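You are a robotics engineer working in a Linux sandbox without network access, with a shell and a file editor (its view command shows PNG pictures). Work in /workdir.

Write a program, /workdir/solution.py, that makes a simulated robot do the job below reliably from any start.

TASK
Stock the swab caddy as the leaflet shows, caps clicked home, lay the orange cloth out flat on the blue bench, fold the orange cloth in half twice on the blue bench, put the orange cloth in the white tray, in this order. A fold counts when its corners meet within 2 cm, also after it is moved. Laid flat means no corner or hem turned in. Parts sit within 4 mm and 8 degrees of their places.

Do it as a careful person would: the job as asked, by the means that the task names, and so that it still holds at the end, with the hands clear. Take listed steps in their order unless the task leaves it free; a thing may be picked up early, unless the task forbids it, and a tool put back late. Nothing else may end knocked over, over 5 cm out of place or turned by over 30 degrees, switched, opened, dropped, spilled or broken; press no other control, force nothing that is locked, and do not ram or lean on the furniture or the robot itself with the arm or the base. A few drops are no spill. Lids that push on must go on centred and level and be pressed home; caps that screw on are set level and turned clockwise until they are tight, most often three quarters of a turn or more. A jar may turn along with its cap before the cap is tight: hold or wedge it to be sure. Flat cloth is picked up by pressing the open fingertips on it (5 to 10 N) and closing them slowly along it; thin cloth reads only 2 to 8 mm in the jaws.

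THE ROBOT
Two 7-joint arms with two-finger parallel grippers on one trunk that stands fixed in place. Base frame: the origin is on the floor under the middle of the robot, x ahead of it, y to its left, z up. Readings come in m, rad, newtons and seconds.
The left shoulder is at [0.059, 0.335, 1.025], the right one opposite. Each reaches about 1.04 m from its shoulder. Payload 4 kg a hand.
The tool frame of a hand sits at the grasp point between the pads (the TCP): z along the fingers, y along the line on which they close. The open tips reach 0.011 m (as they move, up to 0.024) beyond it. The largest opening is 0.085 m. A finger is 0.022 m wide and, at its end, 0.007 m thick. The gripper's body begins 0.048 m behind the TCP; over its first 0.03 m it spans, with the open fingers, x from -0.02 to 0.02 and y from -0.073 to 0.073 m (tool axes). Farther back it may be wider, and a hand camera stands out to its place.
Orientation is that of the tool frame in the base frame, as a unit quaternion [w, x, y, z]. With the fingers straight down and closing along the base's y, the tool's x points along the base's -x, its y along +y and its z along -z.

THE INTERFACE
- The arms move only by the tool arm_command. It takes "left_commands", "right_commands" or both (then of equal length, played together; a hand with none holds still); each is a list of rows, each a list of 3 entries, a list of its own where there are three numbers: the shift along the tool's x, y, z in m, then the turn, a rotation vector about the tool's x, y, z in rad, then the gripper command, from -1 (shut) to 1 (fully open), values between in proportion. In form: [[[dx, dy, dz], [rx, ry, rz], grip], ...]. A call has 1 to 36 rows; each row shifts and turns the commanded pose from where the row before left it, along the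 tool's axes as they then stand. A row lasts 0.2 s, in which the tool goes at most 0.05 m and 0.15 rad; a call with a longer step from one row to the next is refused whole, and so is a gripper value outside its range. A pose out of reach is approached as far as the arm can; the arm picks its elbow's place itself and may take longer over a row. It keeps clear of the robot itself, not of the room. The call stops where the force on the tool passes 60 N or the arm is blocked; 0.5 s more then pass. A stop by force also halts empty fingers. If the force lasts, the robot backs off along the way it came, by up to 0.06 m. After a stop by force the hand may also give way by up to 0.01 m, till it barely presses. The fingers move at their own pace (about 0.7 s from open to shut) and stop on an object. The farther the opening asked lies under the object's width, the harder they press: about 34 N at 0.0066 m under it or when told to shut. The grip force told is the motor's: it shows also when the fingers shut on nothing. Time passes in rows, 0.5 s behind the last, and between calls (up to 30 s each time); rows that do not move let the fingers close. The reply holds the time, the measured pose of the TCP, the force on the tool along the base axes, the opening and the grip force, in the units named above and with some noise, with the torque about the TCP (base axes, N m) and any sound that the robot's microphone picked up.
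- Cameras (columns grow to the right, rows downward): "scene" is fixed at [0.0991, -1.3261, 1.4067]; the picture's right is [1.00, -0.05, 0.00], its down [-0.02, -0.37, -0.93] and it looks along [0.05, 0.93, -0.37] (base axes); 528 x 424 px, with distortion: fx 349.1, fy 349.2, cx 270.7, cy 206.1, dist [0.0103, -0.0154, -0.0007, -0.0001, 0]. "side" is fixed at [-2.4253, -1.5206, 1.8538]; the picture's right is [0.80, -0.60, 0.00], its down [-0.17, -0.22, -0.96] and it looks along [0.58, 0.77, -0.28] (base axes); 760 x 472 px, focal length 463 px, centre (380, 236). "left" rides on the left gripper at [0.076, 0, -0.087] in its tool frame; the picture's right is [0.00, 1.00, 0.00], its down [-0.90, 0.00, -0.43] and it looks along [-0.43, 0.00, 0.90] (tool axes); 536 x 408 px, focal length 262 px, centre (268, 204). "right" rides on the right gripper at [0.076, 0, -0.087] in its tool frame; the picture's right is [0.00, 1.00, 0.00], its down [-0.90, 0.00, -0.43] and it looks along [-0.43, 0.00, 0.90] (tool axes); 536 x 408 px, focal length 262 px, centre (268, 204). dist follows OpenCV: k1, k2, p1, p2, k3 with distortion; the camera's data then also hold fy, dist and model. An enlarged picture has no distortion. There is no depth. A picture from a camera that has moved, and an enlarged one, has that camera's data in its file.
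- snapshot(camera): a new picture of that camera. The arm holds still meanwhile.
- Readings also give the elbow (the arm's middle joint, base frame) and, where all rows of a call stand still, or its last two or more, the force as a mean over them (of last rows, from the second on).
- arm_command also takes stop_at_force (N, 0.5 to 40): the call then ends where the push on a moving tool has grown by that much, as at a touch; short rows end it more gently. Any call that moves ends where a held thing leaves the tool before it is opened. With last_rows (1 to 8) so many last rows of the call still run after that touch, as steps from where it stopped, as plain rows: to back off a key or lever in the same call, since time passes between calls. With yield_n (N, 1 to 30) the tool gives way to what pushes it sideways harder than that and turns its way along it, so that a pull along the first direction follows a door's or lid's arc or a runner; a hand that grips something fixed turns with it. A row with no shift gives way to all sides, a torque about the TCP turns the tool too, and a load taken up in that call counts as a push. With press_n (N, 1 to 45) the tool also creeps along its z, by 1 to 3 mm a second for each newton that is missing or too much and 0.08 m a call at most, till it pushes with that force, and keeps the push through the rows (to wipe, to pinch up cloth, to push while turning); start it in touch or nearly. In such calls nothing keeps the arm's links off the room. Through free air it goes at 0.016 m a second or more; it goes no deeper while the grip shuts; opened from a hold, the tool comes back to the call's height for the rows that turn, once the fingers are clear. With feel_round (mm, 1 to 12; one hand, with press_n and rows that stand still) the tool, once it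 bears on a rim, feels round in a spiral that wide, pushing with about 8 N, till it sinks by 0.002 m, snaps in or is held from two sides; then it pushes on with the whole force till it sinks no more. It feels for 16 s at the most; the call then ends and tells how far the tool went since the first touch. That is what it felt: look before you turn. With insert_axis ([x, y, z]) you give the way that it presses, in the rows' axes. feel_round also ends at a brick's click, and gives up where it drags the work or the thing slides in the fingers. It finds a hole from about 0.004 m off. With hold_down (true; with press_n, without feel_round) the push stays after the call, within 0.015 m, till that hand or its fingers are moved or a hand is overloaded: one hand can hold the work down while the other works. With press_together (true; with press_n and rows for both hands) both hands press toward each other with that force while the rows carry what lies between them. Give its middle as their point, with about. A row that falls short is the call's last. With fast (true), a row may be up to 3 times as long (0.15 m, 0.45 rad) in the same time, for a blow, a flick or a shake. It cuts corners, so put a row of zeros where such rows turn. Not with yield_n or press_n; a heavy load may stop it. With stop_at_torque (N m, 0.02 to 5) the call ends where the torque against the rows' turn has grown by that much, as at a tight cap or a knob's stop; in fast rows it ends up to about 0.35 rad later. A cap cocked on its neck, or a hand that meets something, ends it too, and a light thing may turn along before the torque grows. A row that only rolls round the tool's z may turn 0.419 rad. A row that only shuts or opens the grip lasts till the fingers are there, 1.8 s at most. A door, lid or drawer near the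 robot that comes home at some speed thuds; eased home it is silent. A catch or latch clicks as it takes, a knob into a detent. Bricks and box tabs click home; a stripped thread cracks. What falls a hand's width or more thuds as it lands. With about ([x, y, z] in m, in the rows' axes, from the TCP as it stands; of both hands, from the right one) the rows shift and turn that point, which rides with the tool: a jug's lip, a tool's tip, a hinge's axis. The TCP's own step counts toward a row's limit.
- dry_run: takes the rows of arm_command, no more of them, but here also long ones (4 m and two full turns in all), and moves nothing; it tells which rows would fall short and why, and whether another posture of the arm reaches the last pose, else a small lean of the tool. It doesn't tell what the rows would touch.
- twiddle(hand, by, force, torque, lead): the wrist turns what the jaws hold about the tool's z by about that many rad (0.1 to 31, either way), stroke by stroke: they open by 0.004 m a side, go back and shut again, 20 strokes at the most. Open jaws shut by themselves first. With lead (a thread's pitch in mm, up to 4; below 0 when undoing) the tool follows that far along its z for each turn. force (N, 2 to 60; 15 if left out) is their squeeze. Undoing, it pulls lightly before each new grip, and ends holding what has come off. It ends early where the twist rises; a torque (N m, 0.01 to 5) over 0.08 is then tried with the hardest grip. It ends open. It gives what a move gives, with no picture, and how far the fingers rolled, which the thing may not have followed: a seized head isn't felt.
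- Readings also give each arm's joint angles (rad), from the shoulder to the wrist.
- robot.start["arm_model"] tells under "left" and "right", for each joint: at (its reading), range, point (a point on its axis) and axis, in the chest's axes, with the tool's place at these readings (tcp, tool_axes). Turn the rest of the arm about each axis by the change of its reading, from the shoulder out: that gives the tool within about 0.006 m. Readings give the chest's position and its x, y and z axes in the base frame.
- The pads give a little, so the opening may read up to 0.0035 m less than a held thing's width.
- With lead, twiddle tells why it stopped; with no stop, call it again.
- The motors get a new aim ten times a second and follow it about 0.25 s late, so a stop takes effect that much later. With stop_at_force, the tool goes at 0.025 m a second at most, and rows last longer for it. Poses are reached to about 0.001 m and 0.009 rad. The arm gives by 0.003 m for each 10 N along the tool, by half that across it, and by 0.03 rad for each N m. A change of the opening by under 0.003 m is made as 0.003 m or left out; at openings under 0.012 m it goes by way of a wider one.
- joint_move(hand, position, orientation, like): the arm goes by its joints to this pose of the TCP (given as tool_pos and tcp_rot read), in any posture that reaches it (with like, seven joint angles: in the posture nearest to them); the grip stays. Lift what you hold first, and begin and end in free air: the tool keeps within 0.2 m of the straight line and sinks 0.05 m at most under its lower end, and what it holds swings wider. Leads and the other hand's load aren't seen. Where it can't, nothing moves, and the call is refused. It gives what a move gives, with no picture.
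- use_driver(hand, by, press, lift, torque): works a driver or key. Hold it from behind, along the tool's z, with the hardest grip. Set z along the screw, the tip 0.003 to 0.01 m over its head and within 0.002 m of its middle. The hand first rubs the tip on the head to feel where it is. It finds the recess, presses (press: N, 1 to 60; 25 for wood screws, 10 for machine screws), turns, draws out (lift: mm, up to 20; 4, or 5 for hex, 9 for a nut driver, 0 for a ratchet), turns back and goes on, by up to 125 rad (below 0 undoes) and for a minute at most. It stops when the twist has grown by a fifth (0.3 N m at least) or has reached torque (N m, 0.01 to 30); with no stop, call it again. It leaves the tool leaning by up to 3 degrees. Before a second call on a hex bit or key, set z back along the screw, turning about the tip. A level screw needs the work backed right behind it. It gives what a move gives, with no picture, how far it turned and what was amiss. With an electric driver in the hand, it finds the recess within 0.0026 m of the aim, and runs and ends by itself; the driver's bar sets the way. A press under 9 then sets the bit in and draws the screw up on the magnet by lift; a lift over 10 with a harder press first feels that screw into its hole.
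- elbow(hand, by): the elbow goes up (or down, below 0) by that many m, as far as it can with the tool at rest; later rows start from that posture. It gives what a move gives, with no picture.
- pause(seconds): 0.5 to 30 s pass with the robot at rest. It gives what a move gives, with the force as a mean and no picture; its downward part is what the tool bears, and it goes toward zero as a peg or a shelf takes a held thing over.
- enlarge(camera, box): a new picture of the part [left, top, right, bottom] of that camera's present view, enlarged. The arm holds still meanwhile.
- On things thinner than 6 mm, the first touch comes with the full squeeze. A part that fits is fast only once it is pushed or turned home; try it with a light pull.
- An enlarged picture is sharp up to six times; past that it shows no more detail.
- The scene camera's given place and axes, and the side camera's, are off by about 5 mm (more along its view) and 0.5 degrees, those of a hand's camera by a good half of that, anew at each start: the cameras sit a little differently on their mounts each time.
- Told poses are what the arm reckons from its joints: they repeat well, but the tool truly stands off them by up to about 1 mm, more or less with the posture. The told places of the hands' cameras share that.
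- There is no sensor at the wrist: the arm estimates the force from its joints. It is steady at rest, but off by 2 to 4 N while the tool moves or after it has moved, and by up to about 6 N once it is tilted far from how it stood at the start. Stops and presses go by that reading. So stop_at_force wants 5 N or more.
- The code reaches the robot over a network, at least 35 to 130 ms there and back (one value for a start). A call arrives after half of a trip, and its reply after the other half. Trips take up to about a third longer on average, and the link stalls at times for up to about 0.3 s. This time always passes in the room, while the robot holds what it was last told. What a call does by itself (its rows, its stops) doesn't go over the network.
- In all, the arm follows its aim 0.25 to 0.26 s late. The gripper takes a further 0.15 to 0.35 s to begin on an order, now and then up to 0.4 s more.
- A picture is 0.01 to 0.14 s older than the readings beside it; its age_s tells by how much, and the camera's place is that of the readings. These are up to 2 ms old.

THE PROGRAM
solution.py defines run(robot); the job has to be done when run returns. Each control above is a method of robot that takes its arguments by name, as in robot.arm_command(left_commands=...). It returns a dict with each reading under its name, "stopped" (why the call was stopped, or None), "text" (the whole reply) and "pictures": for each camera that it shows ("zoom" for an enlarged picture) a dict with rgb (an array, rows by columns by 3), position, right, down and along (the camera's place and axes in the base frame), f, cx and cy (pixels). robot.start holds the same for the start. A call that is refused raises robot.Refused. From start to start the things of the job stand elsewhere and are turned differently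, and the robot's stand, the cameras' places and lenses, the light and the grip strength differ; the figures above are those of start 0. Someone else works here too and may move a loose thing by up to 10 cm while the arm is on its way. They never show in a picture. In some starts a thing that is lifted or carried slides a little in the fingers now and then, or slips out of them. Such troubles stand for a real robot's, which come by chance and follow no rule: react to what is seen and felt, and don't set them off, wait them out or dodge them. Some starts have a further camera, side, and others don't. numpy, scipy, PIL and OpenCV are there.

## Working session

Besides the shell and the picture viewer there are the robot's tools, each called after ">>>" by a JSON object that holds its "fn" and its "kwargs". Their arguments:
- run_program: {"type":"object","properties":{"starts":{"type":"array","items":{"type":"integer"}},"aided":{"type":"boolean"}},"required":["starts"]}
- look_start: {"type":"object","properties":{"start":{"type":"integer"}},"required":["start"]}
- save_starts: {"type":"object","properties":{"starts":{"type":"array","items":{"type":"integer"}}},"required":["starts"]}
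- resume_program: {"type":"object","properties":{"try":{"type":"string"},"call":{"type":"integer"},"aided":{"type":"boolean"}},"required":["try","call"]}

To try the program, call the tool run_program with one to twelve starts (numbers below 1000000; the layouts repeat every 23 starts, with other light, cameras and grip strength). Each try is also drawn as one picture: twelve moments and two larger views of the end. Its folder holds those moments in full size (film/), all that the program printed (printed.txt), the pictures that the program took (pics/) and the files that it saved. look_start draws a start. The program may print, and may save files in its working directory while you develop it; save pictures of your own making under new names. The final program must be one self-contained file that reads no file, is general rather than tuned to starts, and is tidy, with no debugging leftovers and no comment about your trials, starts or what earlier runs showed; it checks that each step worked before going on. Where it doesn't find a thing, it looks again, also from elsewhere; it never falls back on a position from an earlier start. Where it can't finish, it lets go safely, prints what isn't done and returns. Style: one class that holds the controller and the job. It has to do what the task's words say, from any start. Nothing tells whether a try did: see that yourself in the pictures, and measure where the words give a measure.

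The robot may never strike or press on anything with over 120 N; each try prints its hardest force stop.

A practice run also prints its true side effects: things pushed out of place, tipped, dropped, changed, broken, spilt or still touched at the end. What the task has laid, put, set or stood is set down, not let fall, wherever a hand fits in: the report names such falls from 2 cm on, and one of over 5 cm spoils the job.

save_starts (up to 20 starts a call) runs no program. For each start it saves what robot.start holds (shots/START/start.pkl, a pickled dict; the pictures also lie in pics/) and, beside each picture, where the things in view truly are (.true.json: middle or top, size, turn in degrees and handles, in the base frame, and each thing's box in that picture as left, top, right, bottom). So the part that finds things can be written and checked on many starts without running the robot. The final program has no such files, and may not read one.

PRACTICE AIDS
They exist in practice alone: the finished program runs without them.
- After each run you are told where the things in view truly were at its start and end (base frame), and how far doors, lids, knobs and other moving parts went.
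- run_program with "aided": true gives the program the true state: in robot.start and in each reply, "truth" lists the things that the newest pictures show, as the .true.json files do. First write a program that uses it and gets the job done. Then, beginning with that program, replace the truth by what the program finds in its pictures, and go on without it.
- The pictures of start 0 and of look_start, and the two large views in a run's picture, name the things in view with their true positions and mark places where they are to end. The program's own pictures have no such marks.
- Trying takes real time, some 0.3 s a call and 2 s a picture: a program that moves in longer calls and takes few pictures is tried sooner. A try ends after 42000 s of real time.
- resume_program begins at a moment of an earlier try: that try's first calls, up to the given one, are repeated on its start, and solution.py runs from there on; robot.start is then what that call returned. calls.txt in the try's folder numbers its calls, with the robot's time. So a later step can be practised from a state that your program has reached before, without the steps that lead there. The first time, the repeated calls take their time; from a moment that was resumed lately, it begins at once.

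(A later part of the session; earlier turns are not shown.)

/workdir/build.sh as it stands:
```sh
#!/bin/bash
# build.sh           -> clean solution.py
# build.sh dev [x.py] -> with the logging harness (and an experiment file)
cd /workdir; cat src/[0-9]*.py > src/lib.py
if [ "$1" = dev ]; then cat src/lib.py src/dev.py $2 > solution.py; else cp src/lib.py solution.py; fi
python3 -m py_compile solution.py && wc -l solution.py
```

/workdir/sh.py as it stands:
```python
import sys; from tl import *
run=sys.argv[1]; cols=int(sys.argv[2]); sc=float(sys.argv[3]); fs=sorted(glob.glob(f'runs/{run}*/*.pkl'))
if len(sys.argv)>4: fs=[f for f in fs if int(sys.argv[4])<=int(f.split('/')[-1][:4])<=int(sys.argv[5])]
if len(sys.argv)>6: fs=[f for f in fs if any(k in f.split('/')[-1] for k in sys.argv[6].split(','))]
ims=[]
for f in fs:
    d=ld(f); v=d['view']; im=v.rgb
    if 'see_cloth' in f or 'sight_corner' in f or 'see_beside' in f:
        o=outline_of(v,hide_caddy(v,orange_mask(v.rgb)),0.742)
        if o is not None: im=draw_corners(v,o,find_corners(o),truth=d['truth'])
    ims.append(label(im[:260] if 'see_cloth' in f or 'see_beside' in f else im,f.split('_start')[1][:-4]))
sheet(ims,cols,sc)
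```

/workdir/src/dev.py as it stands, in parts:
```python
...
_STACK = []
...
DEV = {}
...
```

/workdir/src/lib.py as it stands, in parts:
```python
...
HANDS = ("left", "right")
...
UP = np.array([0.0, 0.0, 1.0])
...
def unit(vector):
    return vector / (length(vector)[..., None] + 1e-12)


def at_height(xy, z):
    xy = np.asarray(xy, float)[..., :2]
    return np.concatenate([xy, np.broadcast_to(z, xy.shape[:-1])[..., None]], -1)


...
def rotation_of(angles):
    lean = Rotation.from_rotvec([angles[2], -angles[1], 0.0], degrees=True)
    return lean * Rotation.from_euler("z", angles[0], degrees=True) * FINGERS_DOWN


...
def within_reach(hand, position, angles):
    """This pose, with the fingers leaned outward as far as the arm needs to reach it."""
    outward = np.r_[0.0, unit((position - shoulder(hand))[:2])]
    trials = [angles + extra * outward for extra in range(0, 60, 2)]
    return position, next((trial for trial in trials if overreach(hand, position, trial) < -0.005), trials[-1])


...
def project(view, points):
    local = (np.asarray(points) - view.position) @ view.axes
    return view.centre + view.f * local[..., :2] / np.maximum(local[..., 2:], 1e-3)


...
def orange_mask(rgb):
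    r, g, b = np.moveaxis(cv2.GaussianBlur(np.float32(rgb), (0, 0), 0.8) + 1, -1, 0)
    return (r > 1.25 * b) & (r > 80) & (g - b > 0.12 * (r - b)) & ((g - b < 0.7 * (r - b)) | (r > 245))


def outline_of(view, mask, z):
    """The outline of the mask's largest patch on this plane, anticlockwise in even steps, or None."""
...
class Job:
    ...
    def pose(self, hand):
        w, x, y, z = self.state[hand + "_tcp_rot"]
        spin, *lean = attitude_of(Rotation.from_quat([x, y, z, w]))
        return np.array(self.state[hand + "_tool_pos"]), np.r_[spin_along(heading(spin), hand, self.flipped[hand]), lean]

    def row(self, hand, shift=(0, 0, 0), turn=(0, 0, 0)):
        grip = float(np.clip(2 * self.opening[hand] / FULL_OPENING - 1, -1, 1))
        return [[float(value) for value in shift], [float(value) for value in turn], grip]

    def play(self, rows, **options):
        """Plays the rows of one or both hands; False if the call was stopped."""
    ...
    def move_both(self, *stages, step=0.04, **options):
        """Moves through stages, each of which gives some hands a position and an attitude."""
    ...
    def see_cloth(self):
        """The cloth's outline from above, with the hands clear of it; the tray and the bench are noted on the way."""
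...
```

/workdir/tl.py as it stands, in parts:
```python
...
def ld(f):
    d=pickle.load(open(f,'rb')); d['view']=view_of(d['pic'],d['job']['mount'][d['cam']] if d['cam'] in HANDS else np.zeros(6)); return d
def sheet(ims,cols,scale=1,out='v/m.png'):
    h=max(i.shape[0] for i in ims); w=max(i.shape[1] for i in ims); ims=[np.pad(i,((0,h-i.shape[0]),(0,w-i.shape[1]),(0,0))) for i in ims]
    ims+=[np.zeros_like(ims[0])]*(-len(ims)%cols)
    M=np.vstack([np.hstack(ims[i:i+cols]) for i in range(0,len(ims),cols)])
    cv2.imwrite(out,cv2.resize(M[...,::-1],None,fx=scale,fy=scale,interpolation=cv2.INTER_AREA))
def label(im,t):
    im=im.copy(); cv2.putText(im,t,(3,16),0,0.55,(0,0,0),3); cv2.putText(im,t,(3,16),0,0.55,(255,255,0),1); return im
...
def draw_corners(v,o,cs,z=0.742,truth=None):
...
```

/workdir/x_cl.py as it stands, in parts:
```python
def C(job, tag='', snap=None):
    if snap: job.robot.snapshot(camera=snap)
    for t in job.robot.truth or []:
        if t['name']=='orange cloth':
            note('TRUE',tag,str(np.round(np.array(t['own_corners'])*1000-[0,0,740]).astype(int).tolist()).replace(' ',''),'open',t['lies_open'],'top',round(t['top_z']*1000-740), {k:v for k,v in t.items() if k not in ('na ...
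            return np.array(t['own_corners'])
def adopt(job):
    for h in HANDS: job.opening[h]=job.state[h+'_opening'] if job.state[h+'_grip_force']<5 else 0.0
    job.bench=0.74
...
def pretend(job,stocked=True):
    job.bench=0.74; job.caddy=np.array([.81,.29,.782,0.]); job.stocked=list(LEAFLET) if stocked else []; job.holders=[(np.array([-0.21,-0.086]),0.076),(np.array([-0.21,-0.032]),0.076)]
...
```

```bash
cd /workdir && grep -n "" runs/069_start15/log.txt | sed -n '/> fold.* 1$/,/< fold/p' | cut -c1-260 | tail -70
```

```text
436:      < get_ready None
437:      #233 t461.1 l [0.6027, 0.0366, 0.9026] F[0.3, 1.5, -0.5] op 0.0000 r [0.7848, 0.0325, 0.9035] F[0.1, -2.0, 0.2] op 0.0000  
438:      #234 t462.2 l [0.6034, 0.0357, 0.7948] F[-0.6, 2.2, 0.7] op 0.0000 r [0.7853, 0.0338, 0.7955] F[0.0, -1.9, -1.9] op 0.0000  
439:      > unmoved left <(437, 2)>
440:        #236 pic 0236_unmoved
441:      < unmoved True
442:      > unmoved right <(437, 2)>
443:        #238 pic 0238_unmoved
444:      < unmoved True
445:      > drag {left:([0.6038 0.0361], 89.22) right:([0.7838 0.0336], 89.22)} {left:([0.5573 0.0362], 90.51) right:([0.7372 0.0378], 90.51)}
446:        #239 t465.6 l [0.6045, 0.0362, 0.7695] F[-0.5, 2.0, 1.1] op 0.0000 r [0.7847, 0.0337, 0.7701] F[-1.0, 0.9, -1.2] op 0.0000  
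447:        #240 t467.1 l [0.6048, 0.0358, 0.7655] F[-0.5, 1.7, 6.3] op 0.0000 r [0.787, 0.0353, 0.7678] F[-0.9, -1.5, 5.3] op 0.0000 press_n=6  
448:        #241 t468.5 l [0.558, 0.0355, 0.7655] F[2.2, 2.0, 5.1] op 0.0000 r [0.7406, 0.0386, 0.767] F[3.8, -1.8, 7.2] op 0.0000 press_n=6  
449:        #242 t469.9 l [0.5566, 0.0361, 0.8227] F[-0.4, 0.7, -0.8] op 0.0000 r [0.738, 0.0387, 0.8194] F[-0.4, -1.2, -0.3] op 0.0000  
450:      < drag None
451:    < slide [[ 0.499   0.0462] [ 0.499  -0.0989]]
452:  < present [[ 0.499   0.0462] [ 0.499  -0.0989]]
453:  > hang [[ 0.499   0.0462] [ 0.499  -0.0989]] {left:0.011 right:0.011}
454:    > take_hem [[ 0.499   0.0462] [ 0.499  -0.0989]] {left:0.011 right:0.011}
455:      > come_to_edge {left:0.03515 right:-0.08792}
456:        #243 t471.4 l [0.5565, 0.0355, 0.9607] F[0.9, 1.8, -0.3] op 0.0495 r [0.7379, 0.0385, 0.9604] F[0.6, -0.4, -1.0] op 0.0495  
457:        > get_ready left True
458:          #244 t478.4 l [0.4797, 0.3002, 1.0196] F[0.0, 1.2, 0.2] op 0.0495  
459:        < get_ready None
460:        > get_ready right True
461:          #245 t482.2 r [0.4801, -0.3002, 1.0204] F[1.3, -1.2, 0.7] op 0.0495  
462:        < get_ready None
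463:        #246 t485.1 l [0.4834, 0.0355, 0.9246] F[-1.7, 2.1, 0.6] op 0.0495 r [0.4809, -0.0875, 0.9233] F[0.9, -1.4, -0.2] op 0.0495  
464:        #247 t487.3 l [0.4687, 0.0349, 0.8173] F[-1.2, 2.9, -0.9] op 0.0495 r [0.4696, -0.0881, 0.8176] F[1.1, 2.2, -0.3] op 0.0495  
465:      < come_to_edge None
466:      > sight_tip left [0.499  0.0462]
467:        #249 pic 0249_sight_tip
468:      < sight_tip [0.4926 0.0533]
469:      > sight_tip right [ 0.499  -0.0989]
470:        #251 pic 0251_sight_tip
471:      < sight_tip [ 0.4927 -0.1016]
472:      > grip_edge {left:0.03515 right:-0.08792}
473:        #252 t490.6 l [0.4688, 0.0352, 0.817] F[-2.6, 2.6, -1.1] op 0.0495  
474:        #253 t491.8 l [0.4682, 0.0347, 0.7538] F[-3.4, 2.7, -0.2] op 0.0495 r [0.4675, -0.0881, 0.7541] F[2.1, -0.8, 0.9] op 0.0495  
475:        #254 t493.6 l [0.5069, 0.0345, 0.7532] F[-1.9, 3.1, -1.9] op 0.0495 r [0.5078, -0.0879, 0.7534] F[0.2, -0.4, 0.4] op 0.0495  
476:        #255 t495.8 l [0.4933, 0.0342, 0.7574] F[-1.1, 1.6, 1.5] op 0.0026 r [0.4921, -0.0873, 0.7555] F[-0.3, 0.5, 3.3] op 0.0040  
477:      < grip_edge None
478:    < take_hem 0.01992
479:    #256 t497.6 l [0.5205, 0.037, 0.8554] F[-1.7, 1.4, -1.5] op 0.0026 r [0.5213, -0.0864, 0.858] F[0.4, 1.2, 0.4] op 0.0026  
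480:    #257 t498.6 l [0.5206, 0.037, 0.8553] F[-2.6, 0.9, -0.5] op 0.0026  
481:    #258 t499.8 r [0.5214, -0.0863, 0.8578] F[1.1, 2.0, 0.3] op 0.0026  
482:    #259 t502.8 l [0.5101, 0.0356, 1.0934] F[-0.5, 0.9, -1.9] op 0.0026 r [0.5109, -0.0872, 1.0936] F[0.8, 1.3, 1.0] op 0.0026  
483:    #260 t504.5 l [0.4047, 0.0367, 1.0935] F[0.7, 0.8, -0.3] op 0.0026 r [0.4037, -0.0862, 1.0932] F[1.2, -0.4, 1.5] op 0.0026  
484:    #261 t508.2 l [0.4031, 0.0363, 0.8648] F[0.1, 0.9, -0.5] op 0.0026 r [0.4019, -0.0861, 0.8639] F[0.3, -0.4, 1.1] op 0.0026  
485:    #262 t510.0 l [0.5143, 0.0371, 0.8439] F[-1.6, 0.5, -1.8] op 0.0026 r [0.5147, -0.0866, 0.8434] F[-2.4, 0.8, 0.9] op 0.0026  
486:    #263 t511.9 l [0.6327, 0.0362, 0.8442] F[-1.3, 0.0, 0.1] op 0.0026 r [0.6317, -0.0872, 0.8454] F[-0.5, 1.7, -0.8] op 0.0026  
487:  < hang (0.1231, 0.01992)
488:  #264 t514.2 l [0.786, 0.0374, 0.853] F[-1.5, 1.6, -0.1] op 0.0026 r [0.7863, -0.0859, 0.8522] F[2.0, 0.5, -0.8] op 0.0026  
489:  #265 t515.4 l [0.7349, 0.0363, 0.881] F[-1.8, 0.5, -0.9] op 0.0026 r [0.7347, -0.0868, 0.8811] F[2.2, 0.7, 0.2] op 0.0026  
490:  #266 t516.9 l [0.6744, 0.0363, 0.8813] F[-1.4, 2.2, -1.5] op 0.0026 r [0.6745, -0.0863, 0.8824] F[2.7, 0.5, -1.3] op 0.0026  
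491:  #267 t518.2 l [0.6158, 0.0364, 0.844] F[-1.3, 2.5, -1.6] op 0.0026 r [0.6157, -0.0863, 0.8432] F[2.7, 0.0, -0.2] op 0.0026  
492:  > sight_tip left [0.566  0.0475]
493:    #269 pic 0269_sight_tip
494:  < sight_tip [0.5722 0.0434]
495:  > sight_tip right [ 0.566  -0.0975]
496:    #271 pic 0271_sight_tip
497:  < sight_tip [ 0.577  -0.1165]
498:  #272 t521.8 l [0.5992, 0.0259, 0.7996] F[-2.1, 3.5, -1.6] op 0.0026 r [0.6024, -0.0966, 0.8006] F[1.0, 1.6, 0.1] op 0.0026  
499:  #273 t523.1 l [0.5779, 0.0252, 0.7722] F[-2.1, 0.6, -1.0] op 0.0026 r [0.5821, -0.098, 0.7709] F[2.1, 2.9, 0.5] op 0.0026  
500:  > let_go_hem left right
501:    #274 t525.5 l [0.5844, 0.0255, 0.7813] F[-2.6, 2.0, -2.2] op 0.0383 r [0.5887, -0.0987, 0.7809] F[1.0, -0.3, -1.1] op 0.0389  
502:    #275 t527.2 l [0.5837, 0.0499, 0.7863] F[-2.7, 1.9, -1.5] op 0.0383 r [0.5897, -0.1226, 0.7856] F[1.1, 1.1, 0.1] op 0.0383  
503:    #276 t530.5 l [0.5539, 0.0481, 0.9459] F[-1.0, 2.1, -1.3] op 0.0383 r [0.5581, -0.1234, 0.9462] F[0.2, -1.2, -1.1] op 0.0383  
504:  < let_go_hem None
505:< fold None
```

```bash
cd /workdir && cat > fs2.py <<'EOF'
# where the held corners land against the fingertips, and how far in the fingers gripped
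import re
from tl import *
rows=[]
for pre in sys.argv[1:]:
  for d in sorted(glob.glob(f'runs/{pre}*')):
    if not glob.glob(d+'/log.txt'): continue
    L=open(d+'/log.txt').read()
    for m in re.finditer(r'^> fold \S+ \S+ (\d)\n(.*?)^< fold',L,re.S|re.M):
        b=m.group(2); pics=re.findall(r'pic (\d+_sight_tip)',b); tips=[np.fromstring(x,sep=' ') for x in re.findall(r'< sight_tip \[(.*?)\]',b)]
        if len(pics)<4 or len(tips)<4: continue
        cs=lambda f:np.array([t for t in ld(f)['truth'] if t['name']=='orange cloth'][0]['own_corners'])*1000-[0,0,740]
        a=cs(f'{d}/{pics[3]}.pkl'); nx=[f for f in sorted(glob.glob(d+'/*see_cloth.pkl')) if f.split('/')[-1]>pics[3]]
        if not nx: continue
        e=cs(nx[0])
        hi=sorted(np.flatnonzero(a[:,2]>40),key=lambda k:-a[k,1]); lo=sorted(np.flatnonzero(a[:,2]<40),key=lambda k:-a[k,1])
        if len(hi)!=2: continue
        f=int(m.group(1)); depth=1000*float(re.search(r'< take_hem (\S+)',b).group(1))
        st=ld(f'{d}/{pics[3]}.pkl')['state']; hy=[1000*st[h+'_tool_pos'][1] for h in HANDS]
        ys=[float(x) for x in re.search(r'grip_edge \{left:(\S+) right:(\S+)\}',b).groups()]
        ins=[1000*(tips[0][1]-ys[0]),1000*(ys[1]-tips[1][1])]
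        last=re.findall(r'#\d+ t\S+ l \[(.*?)\].*? r \[(.*?)\].*\n  > let_go_hem',b)[-1]; fx=[1000*float(x.split(',')[0])+20 for x in last]
        out=[]
        for k in hi:
            h=int(abs(a[k,1]-hy[0])>abs(a[k,1]-hy[1])); 
            reach=np.hypot(a[k,0]-1000*st[HANDS[h]+'_tool_pos'][0]-15.7,a[k,2]-(1000*st[HANDS[h]+'_tool_pos'][2]-740-18.8))
            out.append('%s in %4.1f reach %4.1f landed %5.1f extra %5.1f z%3.0f'%('LR'[h],(a[k,1]-hy[h])*(1-2*h),reach,fx[h]-e[k,0],fx[h]-e[k,0]-reach,e[k,2]))
        print(d[5:].ljust(12),f,'depth %4.1f'%depth,'ins %4.1f %4.1f |'%tuple(ins),' | '.join(out))
EOF
python3 fs2.py 066 068 069
```

```text
066_start12  0 depth 18.4 ins  6.1 10.3 | L in  7.5 reach 20.0 landed  23.8 extra   3.8 z  3 | R in 11.8 reach 19.5 landed  21.1 extra   1.6 z  3
066_start12  1 depth 15.2 ins  5.7 10.6 | R in  6.0 reach 12.7 landed  18.3 extra   5.6 z  3 | R in 13.0 reach 17.1 landed  18.3 extra   1.2 z  7
066_start18  0 depth 15.5 ins 17.8 10.1 | L in 17.4 reach 19.6 landed  21.2 extra   1.6 z  4 | R in 10.9 reach 16.4 landed  20.8 extra   4.4 z  2
066_start18  1 depth 17.0 ins 14.2  9.9 | R in  7.5 reach 18.2 landed  24.6 extra   6.4 z  4 | R in  9.5 reach 21.1 landed  24.6 extra   3.5 z  7
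066_start22  0 depth 18.6 ins 15.2 10.5 | L in 15.2 reach 18.4 landed  17.5 extra  -0.9 z 12 | R in  5.8 reach 15.7 landed  16.2 extra   0.5 z  3
066_start22  1 depth 18.7 ins 13.2 10.6 | R in  5.5 reach 22.2 landed  24.0 extra   1.8 z 14 | R in  6.5 reach 21.4 landed  26.0 extra   4.6 z  3
066_start5   0 depth 19.1 ins  9.6 12.1 | L in  8.7 reach 16.4 landed  17.2 extra   0.8 z  3 | R in 12.3 reach 15.8 landed  17.3 extra   1.5 z  2
066_start5   1 depth 19.1 ins 10.6 13.3 | R in 10.9 reach  3.4 landed  16.9 extra  13.5 z  3 | R in 12.9 reach 21.2 landed  31.9 extra  10.7 z 17
066_start7   0 depth 22.8 ins 15.0 10.3 | L in 13.7 reach 21.6 landed  22.1 extra   0.5 z  2 | R in 11.6 reach 18.0 landed  23.7 extra   5.7 z  2
066_start7   1 depth 22.5 ins 17.7 10.5 | R in 11.6 reach 23.2 landed  23.4 extra   0.2 z  6 | R in 12.6 reach 19.6 landed  22.4 extra   2.8 z  3
066_start9   0 depth 14.7 ins  9.4 10.4 | L in 10.2 reach 17.7 landed  22.4 extra   4.7 z  3 | R in 11.4 reach 16.5 landed  16.2 extra  -0.3 z  2
066_start9   1 depth 14.0 ins  9.7 12.5 | R in 12.2 reach 16.2 landed  20.3 extra   4.1 z  4 | R in 13.2 reach 15.6 landed  16.3 extra   0.7 z  7
068_start12  0 depth 16.4 ins  7.0 11.1 | L in  9.1 reach 16.2 landed  16.8 extra   0.6 z  3 | R in 13.3 reach 18.7 landed  19.5 extra   0.8 z  3
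068_start12  1 depth 15.3 ins  6.7 12.2 | R in 12.1 reach 11.7 landed  15.2 extra   3.5 z  4 | R in 14.1 reach 17.4 landed  16.2 extra  -1.2 z  6
068_start18  0 depth 16.1 ins 16.8 10.1 | L in 17.4 reach 19.0 landed  20.9 extra   1.9 z  4 | R in 10.0 reach 16.2 landed  19.0 extra   2.8 z  2
068_start18  1 depth 12.0 ins 14.0 10.1 | R in  8.1 reach 16.8 landed  20.7 extra   3.9 z  4 | R in 10.1 reach 16.1 landed  16.7 extra   0.6 z  7
068_start22  0 depth 17.1 ins 14.0  8.9 | L in 15.6 reach 18.6 landed  20.2 extra   1.6 z 10 | R in  6.5 reach 15.6 landed  18.8 extra   3.2 z  2
068_start22  1 depth 16.4 ins 12.6 10.4 | R in  3.0 reach 14.3 landed  19.9 extra   5.6 z  6 | R in  9.0 reach 15.1 landed  16.9 extra   1.8 z 13
068_start5   0 depth 18.0 ins  6.7 14.5 | L in  4.5 reach 19.6 landed  21.2 extra   1.6 z  3 | R in 13.8 reach 18.7 landed  20.4 extra   1.7 z  3
068_start5   1 depth 17.8 ins  5.7 14.1 | R in  8.8 reach 13.7 landed  23.5 extra   9.8 z  4 | R in 15.8 reach 13.0 landed  17.5 extra   4.5 z  7
068_start7   0 depth 23.6 ins 16.8  9.6 | L in 16.0 reach 21.2 landed  19.4 extra  -1.8 z  7 | R in 11.4 reach 19.9 landed  26.5 extra   6.6 z  2
068_start7   1 depth 21.9 ins 17.3 11.7 | R in 11.3 reach 22.5 landed  24.4 extra   1.9 z 10 | R in 12.3 reach 17.5 landed  22.4 extra   4.9 z  3
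068_start9   0 depth 14.0 ins  9.0 11.5 | L in 11.5 reach 13.2 landed  18.3 extra   5.1 z  3 | R in 10.2 reach 18.7 landed  19.5 extra   0.8 z  4
068_start9   1 depth 12.9 ins 10.7 11.9 | R in 12.8 reach 14.0 landed  17.8 extra   3.8 z  3 | R in 12.8 reach 18.4 landed  18.8 extra   0.4 z  6
069_start1   0 depth 10.9 ins 14.8 11.5 | L in 12.3 reach 15.9 landed  17.2 extra   1.3 z  2 | R in 15.9 reach  7.9 landed  11.8 extra   3.9 z  3
069_start1   1 depth 16.4 ins 12.3 12.1 | R in 14.5 reach 17.0 landed  17.5 extra   0.5 z  3 | R in 15.5 reach 16.5 landed  15.5 extra  -1.0 z  6
069_start10  0 depth 24.4 ins  8.5 15.5 | L in  9.6 reach 22.2 landed  36.6 extra  14.4 z  3 | R in 11.0 reach 21.1 landed  27.5 extra   6.4 z  3
069_start10  0 depth 24.7 ins  9.4 15.3 | L in  9.6 reach 21.9 landed  25.8 extra   3.9 z  2 | R in  9.1 reach 20.7 landed  20.8 extra   0.1 z  2
069_start10  1 depth 22.7 ins 12.1 15.0 | R in  7.9 reach 21.6 landed  25.8 extra   4.2 z  5 | R in 10.9 reach 20.3 landed  21.8 extra   1.5 z  5
069_start12  0 depth 17.7 ins  7.0 11.5 | L in  9.1 reach 17.8 landed  21.8 extra   4.0 z  3 | R in 10.8 reach 20.3 landed  21.2 extra   0.9 z  2
069_start15  0 depth 21.3 ins 17.9 14.0 | L in 15.7 reach 20.9 landed  24.8 extra   3.9 z  4 | R in 11.5 reach 21.2 landed  24.2 extra   3.0 z  2
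069_start15  1 depth 19.9 ins 18.1 13.7 | R in  9.5 reach 25.0 landed  42.1 extra  17.1 z  4 | R in 10.5 reach 20.6 landed  40.1 extra  19.5 z  1
069_start3   0 depth 12.4 ins 12.5 12.6 | L in 10.6 reach 21.7 landed  23.7 extra   2.0 z  4 | R in 14.8 reach  4.1 landed   7.8 extra   3.7 z  3
069_start3   1 depth 15.6 ins 11.6  9.7 | R in  6.6 reach 16.0 landed  22.5 extra   6.5 z  7 | R in 11.6 reach 11.8 landed  16.5 extra   4.7 z  8
069_start4   0 depth 21.1 ins 10.2 15.4 | L in  9.5 reach 19.8 landed  23.0 extra   3.2 z  4 | R in 14.5 reach 18.7 landed  20.4 extra   1.7 z  3
069_start4   1 depth 18.1 ins 11.8 12.6 | R in  9.0 reach  1.6 landed  24.2 extra  22.6 z  1 | R in 12.0 reach 21.9 landed  37.2 extra  15.3 z 13
069_start4   0 depth 17.9 ins  9.9 14.9 | L in  8.4 reach 21.2 landed  23.7 extra   2.5 z  4 | R in 10.5 reach 21.0 landed  20.8 extra  -0.2 z  3
069_start4   1 depth 18.2 ins 13.2 12.2 | R in 10.8 reach 18.8 landed  22.9 extra   4.1 z  8 | R in 11.8 reach 18.1 landed  20.9 extra   2.8 z  9
069_start5   0 depth 17.6 ins  8.4 13.8 | L in  6.0 reach 18.8 landed  22.3 extra   3.5 z  3 | R in 15.2 reach 15.9 landed  18.6 extra   2.7 z  2
069_start5   1 depth 17.5 ins  4.8 11.6 | R in  2.2 reach 15.2 landed  26.0 extra  10.8 z  3 | R in 12.2 reach 12.3 landed  20.0 extra   7.7 z  7
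069_start6   0 depth 18.4 ins 19.5 12.1 | L in 16.9 reach 16.1 landed  17.5 extra   1.4 z  3 | R in 10.3 reach 15.9 landed  20.5 extra   4.6 z  3
069_start6   1 depth 16.0 ins 19.7 10.8 | R in  5.3 reach 19.9 landed  22.0 extra   2.1 z  6 | R in  7.3 reach 16.3 landed  21.0 extra   4.7 z  3
069_start6   0 depth 17.4 ins 18.1 11.2 | L in 17.3 reach 14.7 landed  15.9 extra   1.2 z  2 | R in  9.6 reach 15.8 landed  18.3 extra   2.5 z  3
069_start6   1 depth 19.0 ins 17.9 11.4 | R in  3.0 reach 20.2 landed  21.4 extra   1.2 z  5 | R in  9.0 reach 18.0 landed  21.4 extra   3.4 z  3
```

```bash
cd /workdir && ls runs/069_start15 | head -50; sed -n 268,278p runs/069_start15/calls.txt | cut -c1-200; cat x1_fold2.py | head -30
```

```text
0005_see_cloth.pkl
0010_sight_corner.pkl
0020_see_cloth.pkl
0044_see_cloth.pkl
0049_unmoved.pkl
0051_unmoved.pkl
0061_see_cloth.pkl
0066_unmoved.pkl
0068_unmoved.pkl
0079_sight_tip.pkl
0102_see_cloth.pkl
0107_unmoved.pkl
0109_unmoved.pkl
0119_see_cloth.pkl
0124_unmoved.pkl
0126_unmoved.pkl
0137_sight_tip.pkl
0139_sight_tip.pkl
0162_see_cloth.pkl
0167_unmoved.pkl
0169_unmoved.pkl
0180_sight_tip.pkl
0182_sight_tip.pkl
0202_sight_tip.pkl
0204_sight_tip.pkl
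0214_see_cloth.pkl
0219_unmoved.pkl
0221_unmoved.pkl
0231_see_cloth.pkl
0236_unmoved.pkl
0238_unmoved.pkl
0249_sight_tip.pkl
0251_sight_tip.pkl
0269_sight_tip.pkl
0271_sight_tip.pkl
0281_see_cloth.pkl
0284_locate_tray.pkl
0289_unmoved.pkl
0291_unmoved.pkl
0302_sight_tip.pkl
0304_sight_tip.pkl
0316_put_away.pkl
0328_see_cloth.pkl
0331_see_cloth.pkl
calls.txt
film
film.png
log.txt
pics
printed.txt
268 519.2 s pause
269 519.3 s enlarge
270 520.4 s pause
271 520.4 s enlarge
272 521.8 s arm_command
273 523.1 s arm_command
274 525.5 s arm_command
275 527.2 s arm_command
276 530.5 s arm_command
277 534.0 s joint_move
278 537.0 s joint_move
ALL=[(0,1),(2,3),(0,3),(1,2),(0,2),(1,3)]
def main(job):
    pretend(job,False); adopt(job)
    o=job.see_cloth(); job.park(*HANDS); b=quad(o); ac=unit(b[3]-b[2]); fw=turned(ac,-90); e=(b[2]+b[3])/2-0.008*fw
    slide(job,[e+0.1*ac,e-0.1*ac],b.mean(0),np.array([job.front-OVER+0.15,job.lane()]),angle_between(ac,[-1,0]))
    o=job.see_cloth(); pairs(C(job),ALL[:2]); b=quad(o); note('NOTE box',b); job.park(*HANDS)
    c=faces(job,{'left':b[0,1]-0.011,'right':b[1,1]+0.011}); chord=b[0,1]-b[1,1]-0.022; f=job.front; y=job.lane(); A=lambda x,z,l: job.abreast(f+x,y,z,chord,l)
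    off=job.fingertips('right')[:2]-c[2:,:2].mean(0)
    job.move_both(A(0.02,0.1,40),A(0.0,0.33,15),A(-0.1,0.33,5),A(-0.1,0.1,5),A(0,0.08,5),A(0.28,0.09,25),step=0.02); c=C(job,'top','right')
    B=lambda dx,z,l: job.abreast(*(c[:2,:2].mean(0)+off+[dx,chord/2]),z,chord,l)
    job.move_both(B(0.17,0.12,25),B(0.11,0.12,30),B(0.055,0.085,40),step=0.02); c=hp(job,'mid',r=0.12)
    job.move_both(B(0.02,0.045,50),step=0.02); c=hp(job,'low',r=0.08)
    job.move_both(B(0.0,0.017,55),step=0.01); hp(job,'laid')
    job.set_opening(HANDS,0.014); job.move_both(B(-0.03,0.025,55),B(-0.04,0.1,30),B(-0.04,0.18,10),step=0.02); job.see_cloth(); pairs(C(job),ALL)
DEV.update(main=main,first=147)
```

```bash
cd /workdir && cat > x2.py <<'EOF'
def peek(job,tag):
    _STACK.append(tag); job.robot.enlarge(camera='right',box=[168,180,368,332]); _STACK.pop(); C(job,tag)
def main(job):
    pretend(job,False); adopt(job); job.front=0.516; job.flipped=dict.fromkeys(HANDS,True); hands=HANDS; aside=0.024
    peek(job,'held')
    rows = {hand: [] for hand in hands}
    for hand in hands:
        rise = [0.0, 0.003 * np.sign(rotation_of(job.pose(hand)[1]).apply([0.0, 1.0, 0.0])[2]), 0.0]
        for count, job.opening[hand] in enumerate(np.linspace(0.014, 0.038, 5)):
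            rows[hand] += [job.row(hand, rise)] if count else [job.row(hand)] * 3
    job.play(rows); peek(job,'open')
    poses = {hand: job.pose(hand) for hand in hands}
    stages = [{}, {}, {}, {}]
    for hand, (position, angles) in poses.items():
        outward, _, along = rotation_of(angles).apply(np.eye(3))
        beside = position + aside * (outward + UP / 5)
        stages[0][hand] = (position + beside) / 2 + aside / 10 * UP, angles
        stages[1][hand] = beside, angles
        stages[2][hand] = beside - 0.035 * along, angles
        stages[3][hand] = within_reach(hand, beside + at_height(-0.03 * unit(along[:2]), 0.16), angles * [1, 0.2, 0.2])
    job.move_both(*stages[:2], step=0.006); peek(job,'aside')
    job.move_both(stages[2], step=0.02); peek(job,'back')
    job.move_both(stages[3], step=0.02); peek(job,'up')
DEV.update(main=main,first=273)
EOF
./build.sh dev "x_cl.py x2.py"
```

```text
1788 solution.py
```

>>> {"fn": "resume_program", "kwargs": {"try": "069_start15", "call": 273, "aided": true}}

```text
start 15: the program ran to its end; ended at 531 s after 9 calls; force stops 0; side effects: none; picture: runs/070_start15/film.png
truly, at the start (base frame, m): alcohol spray middle [0.685, 0.375, 0.799], turned -90.0 degrees; swab tube middle [0.6, 0.375, 0.785], turned -90.0 degrees; swab tube middle [0.6, 0.325, 0.785], turned -90.0 degrees; inspection torch middle [0.685, 0.25, 0.79], turned -90.0 degrees; die brush middle [0.689, 0.19, 0.754], turned -90.0 degrees; test strip vial middle [0.733, 0.33, 0.776], turned -90.0 degrees; spray cap middle [0.685, 0.312, 0.762], turned -90.0 degrees; test swab middle [0.6, 0.257, 0.786], turned -90.0 degrees; test swab middle [0.603, 0.204, 0.786], turned -90.0 degrees; orange cloth middle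 [0.745, -0.082, 0.76], its own corners [[0.823, -0.037, 0.741], [0.801, -0.12, 0.741], [0.777, -0.111, 0.785], [0.708, 0.019, 0.741]], 24% lying open; blue bench top [0.81, 0.05, 0.74], turned -90.0 degrees; white tray top [0.76, -0.388, 0.744], turned -104.0 degrees; cloth tray middle [0.76, -0.388, 0.752], turned -104.0 degrees
truly, at the end (base frame, m): alcohol spray middle [0.685, 0.375, 0.799], turned -90.0 degrees; swab tube middle [0.6, 0.375, 0.785], turned -90.0 degrees; swab tube middle [0.6, 0.325, 0.785], turned -90.0 degrees; inspection torch middle [0.685, 0.25, 0.79], turned -90.0 degrees; die brush middle [0.689, 0.19, 0.754], turned -90.0 degrees; test strip vial middle [0.733, 0.33, 0.776], turned -90.0 degrees; spray cap middle [0.685, 0.312, 0.762], turned -90.0 degrees; test swab middle [0.6, 0.257, 0.786], turned -90.0 degrees; test swab middle [0.603, 0.204, 0.786], turned -90.0 degrees; orange cloth middle [0.638, -0.035, 0.744], its own corners [[0.584, -0.115, 0.741], [0.582, -0.112, 0.742], [0.562, -0.106, 0.741], [0.56, -0.106, 0.744]], 27% lying open; blue bench top [0.81, 0.05, 0.74], turned -90.0 degrees; white tray top [0.76, -0.388, 0.744], turned -104.0 degrees; caddy board middle [0.71, 0.29, 0.769], turned -90.0 degrees; cloth tray middle [0.76, -0.388, 0.752], turned -104.0 degrees; swab caddy middle [0.81, 0.29, 0.765], turned -90.0 degrees
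truly, parts that move: pink mailer right outer wall turns from 90 (shut) to 0 (open) degrees: -0 at the start, -0 to -0 on the way, -0 at the end; pink mailer left outer wall turns from 90 (shut) to 0 (open) degrees: -0 at the start, -0 to -0 on the way, -0 at the end
```

```bash
cd /workdir && cut -c1-200 runs/070_start15/log.txt | grep -v pic; python3 sh.py 070 3 0.8
```

```text
TRUE held [[584,-115,1],[582,-112,2],[585,-108,28],[582,-107,32]] open 0.25 top 32 
#275 t525.5 l [0.5844, 0.0258, 0.781] F[-2.5, 1.6, -1.9] op 0.0383 r [0.589, -0.099, 0.781] F[0.3, 1.2, -1.6] op 0.0383  
TRUE open [[584,-115,1],[582,-112,2],[574,-103,29],[574,-100,37]] open 0.26 top 37 
#277 t527.4 l [0.5837, 0.0496, 0.786] F[-3.4, 1.6, -0.6] op 0.0383 r [0.5894, -0.1225, 0.7855] F[1.8, 1.8, -0.5] op 0.0383  
TRUE aside [[584,-115,1],[582,-112,2],[562,-103,1],[560,-103,4]] open 0.27 top 33 
#279 t528.4 l [0.555, 0.0484, 0.8065] F[-1.9, 2.4, -0.8] op 0.0383 r [0.5609, -0.1231, 0.8061] F[2.1, -1.0, 0.3] op 0.0383  
TRUE back [[584,-115,1],[582,-112,2],[562,-106,1],[560,-106,4]] open 0.27 top 15 
#281 t531.3 l [0.5544, 0.0491, 0.9454] F[-0.5, 1.5, -0.6] op 0.0383 r [0.5595, -0.1248, 0.946] F[-0.4, -1.1, -0.2] op 0.0383  
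TRUE up [[584,-115,1],[582,-112,2],[562,-106,1],[560,-106,4]] open 0.27 top 15 
```

View /workdir/v/m.png

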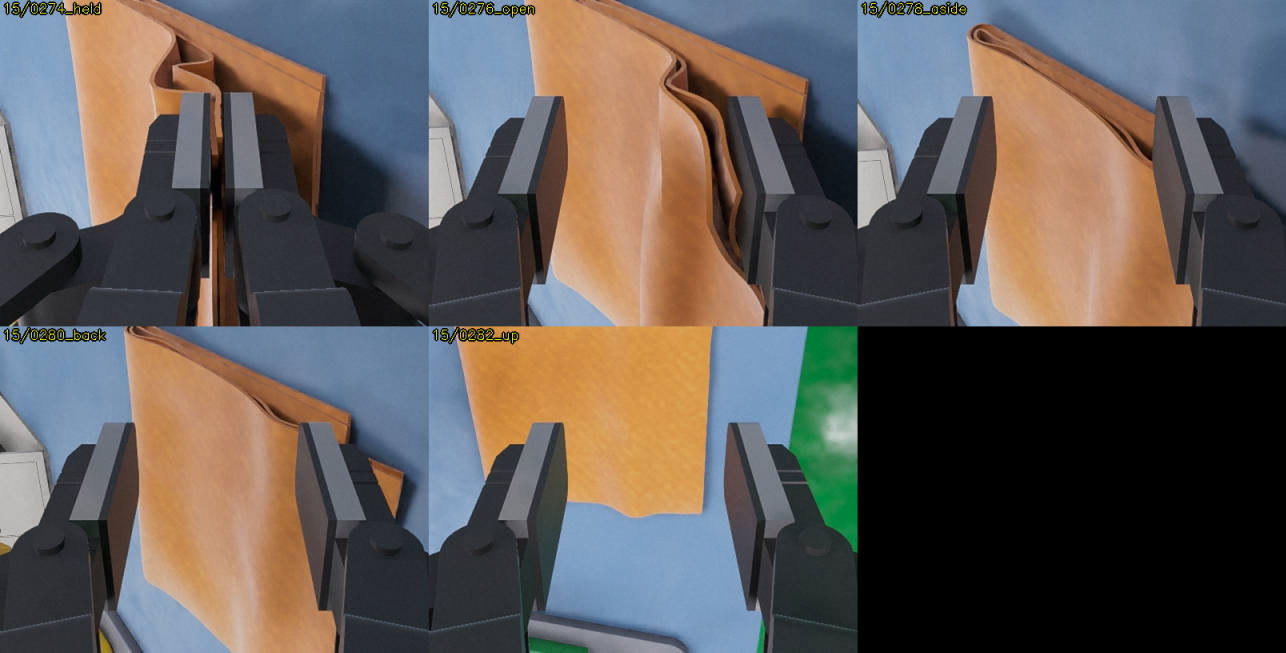

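```bash
cd /workdir && python3 - <<'EOF'
import re
s=open('fs2.py').read()
s=s.replace("""        print(d[5:].ljust(12),f,'depth %4.1f'%depth,'ins %4.1f %4.1f |'%tuple(ins),' | '.join(out))""",
"""        hx=1000*st['right_tool_pos'][0]+15.7
        rows.append((a[lo,0].max()-hx,'%s %d depth %4.1f hem-hand %s seen %s extra %s top-low %s'%(d[5:].ljust(12),f,depth,(a[lo,0]-hx).round(),np.round([1000*t[0]-hx for t in tips[2:]]),[o.split('extra')[1][:6] for o in out],[int(e[h,0]-e[l,0]) for h,l in zip(hi,lo)])))
for r in sorted(rows): print(r[1])""")
open('fs3.py','w').write(s)
EOF
python3 fs3.py 066 068 069
```

```text
069_start6   0 depth 17.4 hem-hand [-75. -73.] seen [-75. -72.] extra ['   1.2', '   2.5'] top-low [7, 2]
066_start5   0 depth 19.1 hem-hand [-70. -73.] seen [-75. -73.] extra ['   0.8', '   1.5'] top-low [-3, 2]
069_start6   0 depth 18.4 hem-hand [-69. -74.] seen [-70. -72.] extra ['   1.4', '   4.6'] top-low [2, 0]
069_start1   0 depth 10.9 hem-hand [-69. -74.] seen [-70. -74.] extra ['   1.3', '   3.9'] top-low [0, -2]
068_start5   1 depth 17.8 hem-hand [-62. -61.] seen [-64. -61.] extra ['   9.8', '   4.5'] top-low [1, 6]
069_start5   1 depth 17.5 hem-hand [-61. -61.] seen [-62. -60.] extra ['  10.8', '   7.7'] top-low [-3, 4]
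066_start9   1 depth 14.0 hem-hand [-60. -60.] seen [-58. -60.] extra ['   4.1', '   0.7'] top-low [-2, 2]
069_start3   1 depth 15.6 hem-hand [-60. -59.] seen [-59. -60.] extra ['   6.5', '   4.7'] top-low [0, 4]
068_start12  1 depth 15.3 hem-hand [-64. -58.] seen [-64. -64.] extra ['   3.5', '  -1.2'] top-low [5, -2]
068_start22  1 depth 16.4 hem-hand [-58. -58.] seen [-57. -61.] extra ['   5.6', '   1.8'] top-low [-2, 0]
068_start22  0 depth 17.1 hem-hand [-58. -72.] seen [-61. -75.] extra ['   1.6', '   3.2'] top-low [-5, -5]
066_start22  0 depth 18.6 hem-hand [-58. -73.] seen [-62. -76.] extra ['  -0.9', '   0.5'] top-low [-2, 0]
068_start12  0 depth 16.4 hem-hand [-65. -57.] seen [-67. -60.] extra ['   0.6', '   0.8'] top-low [-2, 0]
066_start9   0 depth 14.7 hem-hand [-57. -65.] seen [-56. -65.] extra ['   4.7', '  -0.3'] top-low [-1, 1]
066_start7   0 depth 22.8 hem-hand [-57. -58.] seen [-61. -57.] extra ['   0.5', '   5.7'] top-low [0, -6]
068_start5   0 depth 18.0 hem-hand [-57. -57.] seen [-62. -57.] extra ['   1.6', '   1.7'] top-low [-9, 0]
066_start12  1 depth 15.2 hem-hand [-61. -57.] seen [-62. -61.] extra ['   5.6', '   1.2'] top-low [0, -4]
068_start9   0 depth 14.0 hem-hand [-71. -56.] seen [-68. -61.] extra ['   5.1', '   0.8'] top-low [0, -10]
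069_start4   0 depth 21.1 hem-hand [-56. -58.] seen [-59. -56.] extra ['   3.2', '   1.7'] top-low [-4, 3]
069_start15  0 depth 21.3 hem-hand [-56. -57.] seen [-55. -56.] extra ['   3.9', '   3.0'] top-low [1, -1]
069_start3   0 depth 12.4 hem-hand [-56. -73.] seen [-60. -72.] extra ['   2.0', '   3.7'] top-low [-9, 8]
066_start12  0 depth 18.4 hem-hand [-56. -58.] seen [-58. -59.] extra ['   3.8', '   1.6'] top-low [-9, -2]
068_start7   0 depth 23.6 hem-hand [-55. -58.] seen [-60. -57.] extra ['  -1.8', '   6.6'] top-low [2, -5]
068_start9   1 depth 12.9 hem-hand [-58. -54.] seen [-55. -59.] extra ['   3.8', '   0.4'] top-low [0, -4]
069_start12  0 depth 17.7 hem-hand [-54. -58.] seen [-57. -59.] extra ['   4.0', '   0.9'] top-low [-6, 1]
068_start18  0 depth 16.1 hem-hand [-54. -67.] seen [-55. -63.] extra ['   1.9', '   2.8'] top-low [-2, -1]
069_start10  1 depth 22.7 hem-hand [-56. -54.] seen [-58. -61.] extra ['   4.2', '   1.5'] top-low [-2, 0]
069_start10  0 depth 24.7 hem-hand [-54. -56.] seen [-57. -61.] extra ['   3.9', '   0.1'] top-low [-3, 1]
066_start18  0 depth 15.5 hem-hand [-53. -65.] seen [-54. -61.] extra ['   1.6', '   4.4'] top-low [-2, -2]
069_start4   0 depth 17.9 hem-hand [-56. -53.] seen [-59. -54.] extra ['   2.5', '  -0.2'] top-low [-1, 1]
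069_start10  0 depth 24.4 hem-hand [-53. -57.] seen [-56. -62.] extra ['  14.4', '   6.4'] top-low [-15, -10]
066_start22  1 depth 18.7 hem-hand [-52. -52.] seen [-52. -55.] extra ['   1.8', '   4.6'] top-low [-2, -4]
069_start1   1 depth 16.4 hem-hand [-55. -52.] seen [-59. -58.] extra ['   0.5', '  -1.0'] top-low [3, 1]
069_start5   0 depth 17.6 hem-hand [-52. -71.] seen [-63. -70.] extra ['   3.5', '   2.7'] top-low [-16, 1]
069_start4   1 depth 18.2 hem-hand [-52. -51.] seen [-62. -55.] extra ['   4.1', '   2.8'] top-low [-3, -1]
066_start5   1 depth 19.1 hem-hand [-50. -51.] seen [-58. -52.] extra ['  13.5', '  10.7'] top-low [3, -11]
069_start6   1 depth 16.0 hem-hand [-51. -49.] seen [-64. -59.] extra ['   2.1', '   4.7'] top-low [-9, -10]
068_start18  1 depth 12.0 hem-hand [-49. -48.] seen [-51. -49.] extra ['   3.9', '   0.6'] top-low [-5, -2]
069_start4   1 depth 18.1 hem-hand [-48. -48.] seen [-62. -53.] extra ['  22.6', '  15.3'] top-low [-7, -19]
069_start15  1 depth 19.9 hem-hand [-49. -47.] seen [-59. -54.] extra ['  17.1', '  19.5'] top-low [-22, -22]
066_start18  1 depth 17.0 hem-hand [-49. -47.] seen [-56. -53.] extra ['   6.4', '   3.5'] top-low [-2, -5]
068_start7   1 depth 21.9 hem-hand [-50. -47.] seen [-65. -57.] extra ['   1.9', '   4.9'] top-low [-9, -10]
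069_start6   1 depth 19.0 hem-hand [-48. -46.] seen [-60. -54.] extra ['   1.2', '   3.4'] top-low [-3, -5]
066_start7   1 depth 22.5 hem-hand [-51. -45.] seen [-58. -53.] extra ['   0.2', '   2.8'] top-low [-1, -6]
```

```bash
cd /workdir && cat > t7.py <<'EOF'
import re
from tl import *
ims=[]
for d,f in [('069_start15',1),('068_start7',1),('069_start6',1),('069_start5',0)]:
    d='runs/'+d; L=open(d+'/log.txt').read()
    for m in re.finditer(r'^> fold \S+ \S+ (\d)\n(.*?)^< fold',L,re.S|re.M):
        if int(m.group(1))!=f: continue
        b=m.group(2); pics=re.findall(r'pic (\d+_sight_tip)',b); tips=[np.fromstring(x,sep=' ') for x in re.findall(r'< sight_tip \[(.*?)\]',b)]
        if len(tips)<4: continue
        for p,t in zip(pics[2:],tips[2:]):
            D=ld(f'{d}/{p}.pkl'); v=D['view']; o=outline_of(v,orange_mask(v.rgb),0.742)
            im=draw_corners(v,o,[],truth=D['truth']); cv2.circle(im,np.int32(project(v,at_height(t,0.742))),5,(0,255,0),1)
            ims.append(label(im,d[5:]+' '+p[:4]))
        break
sheet(ims,4,0.7)
EOF
python3 t7.py
```

```text
(no output)
```

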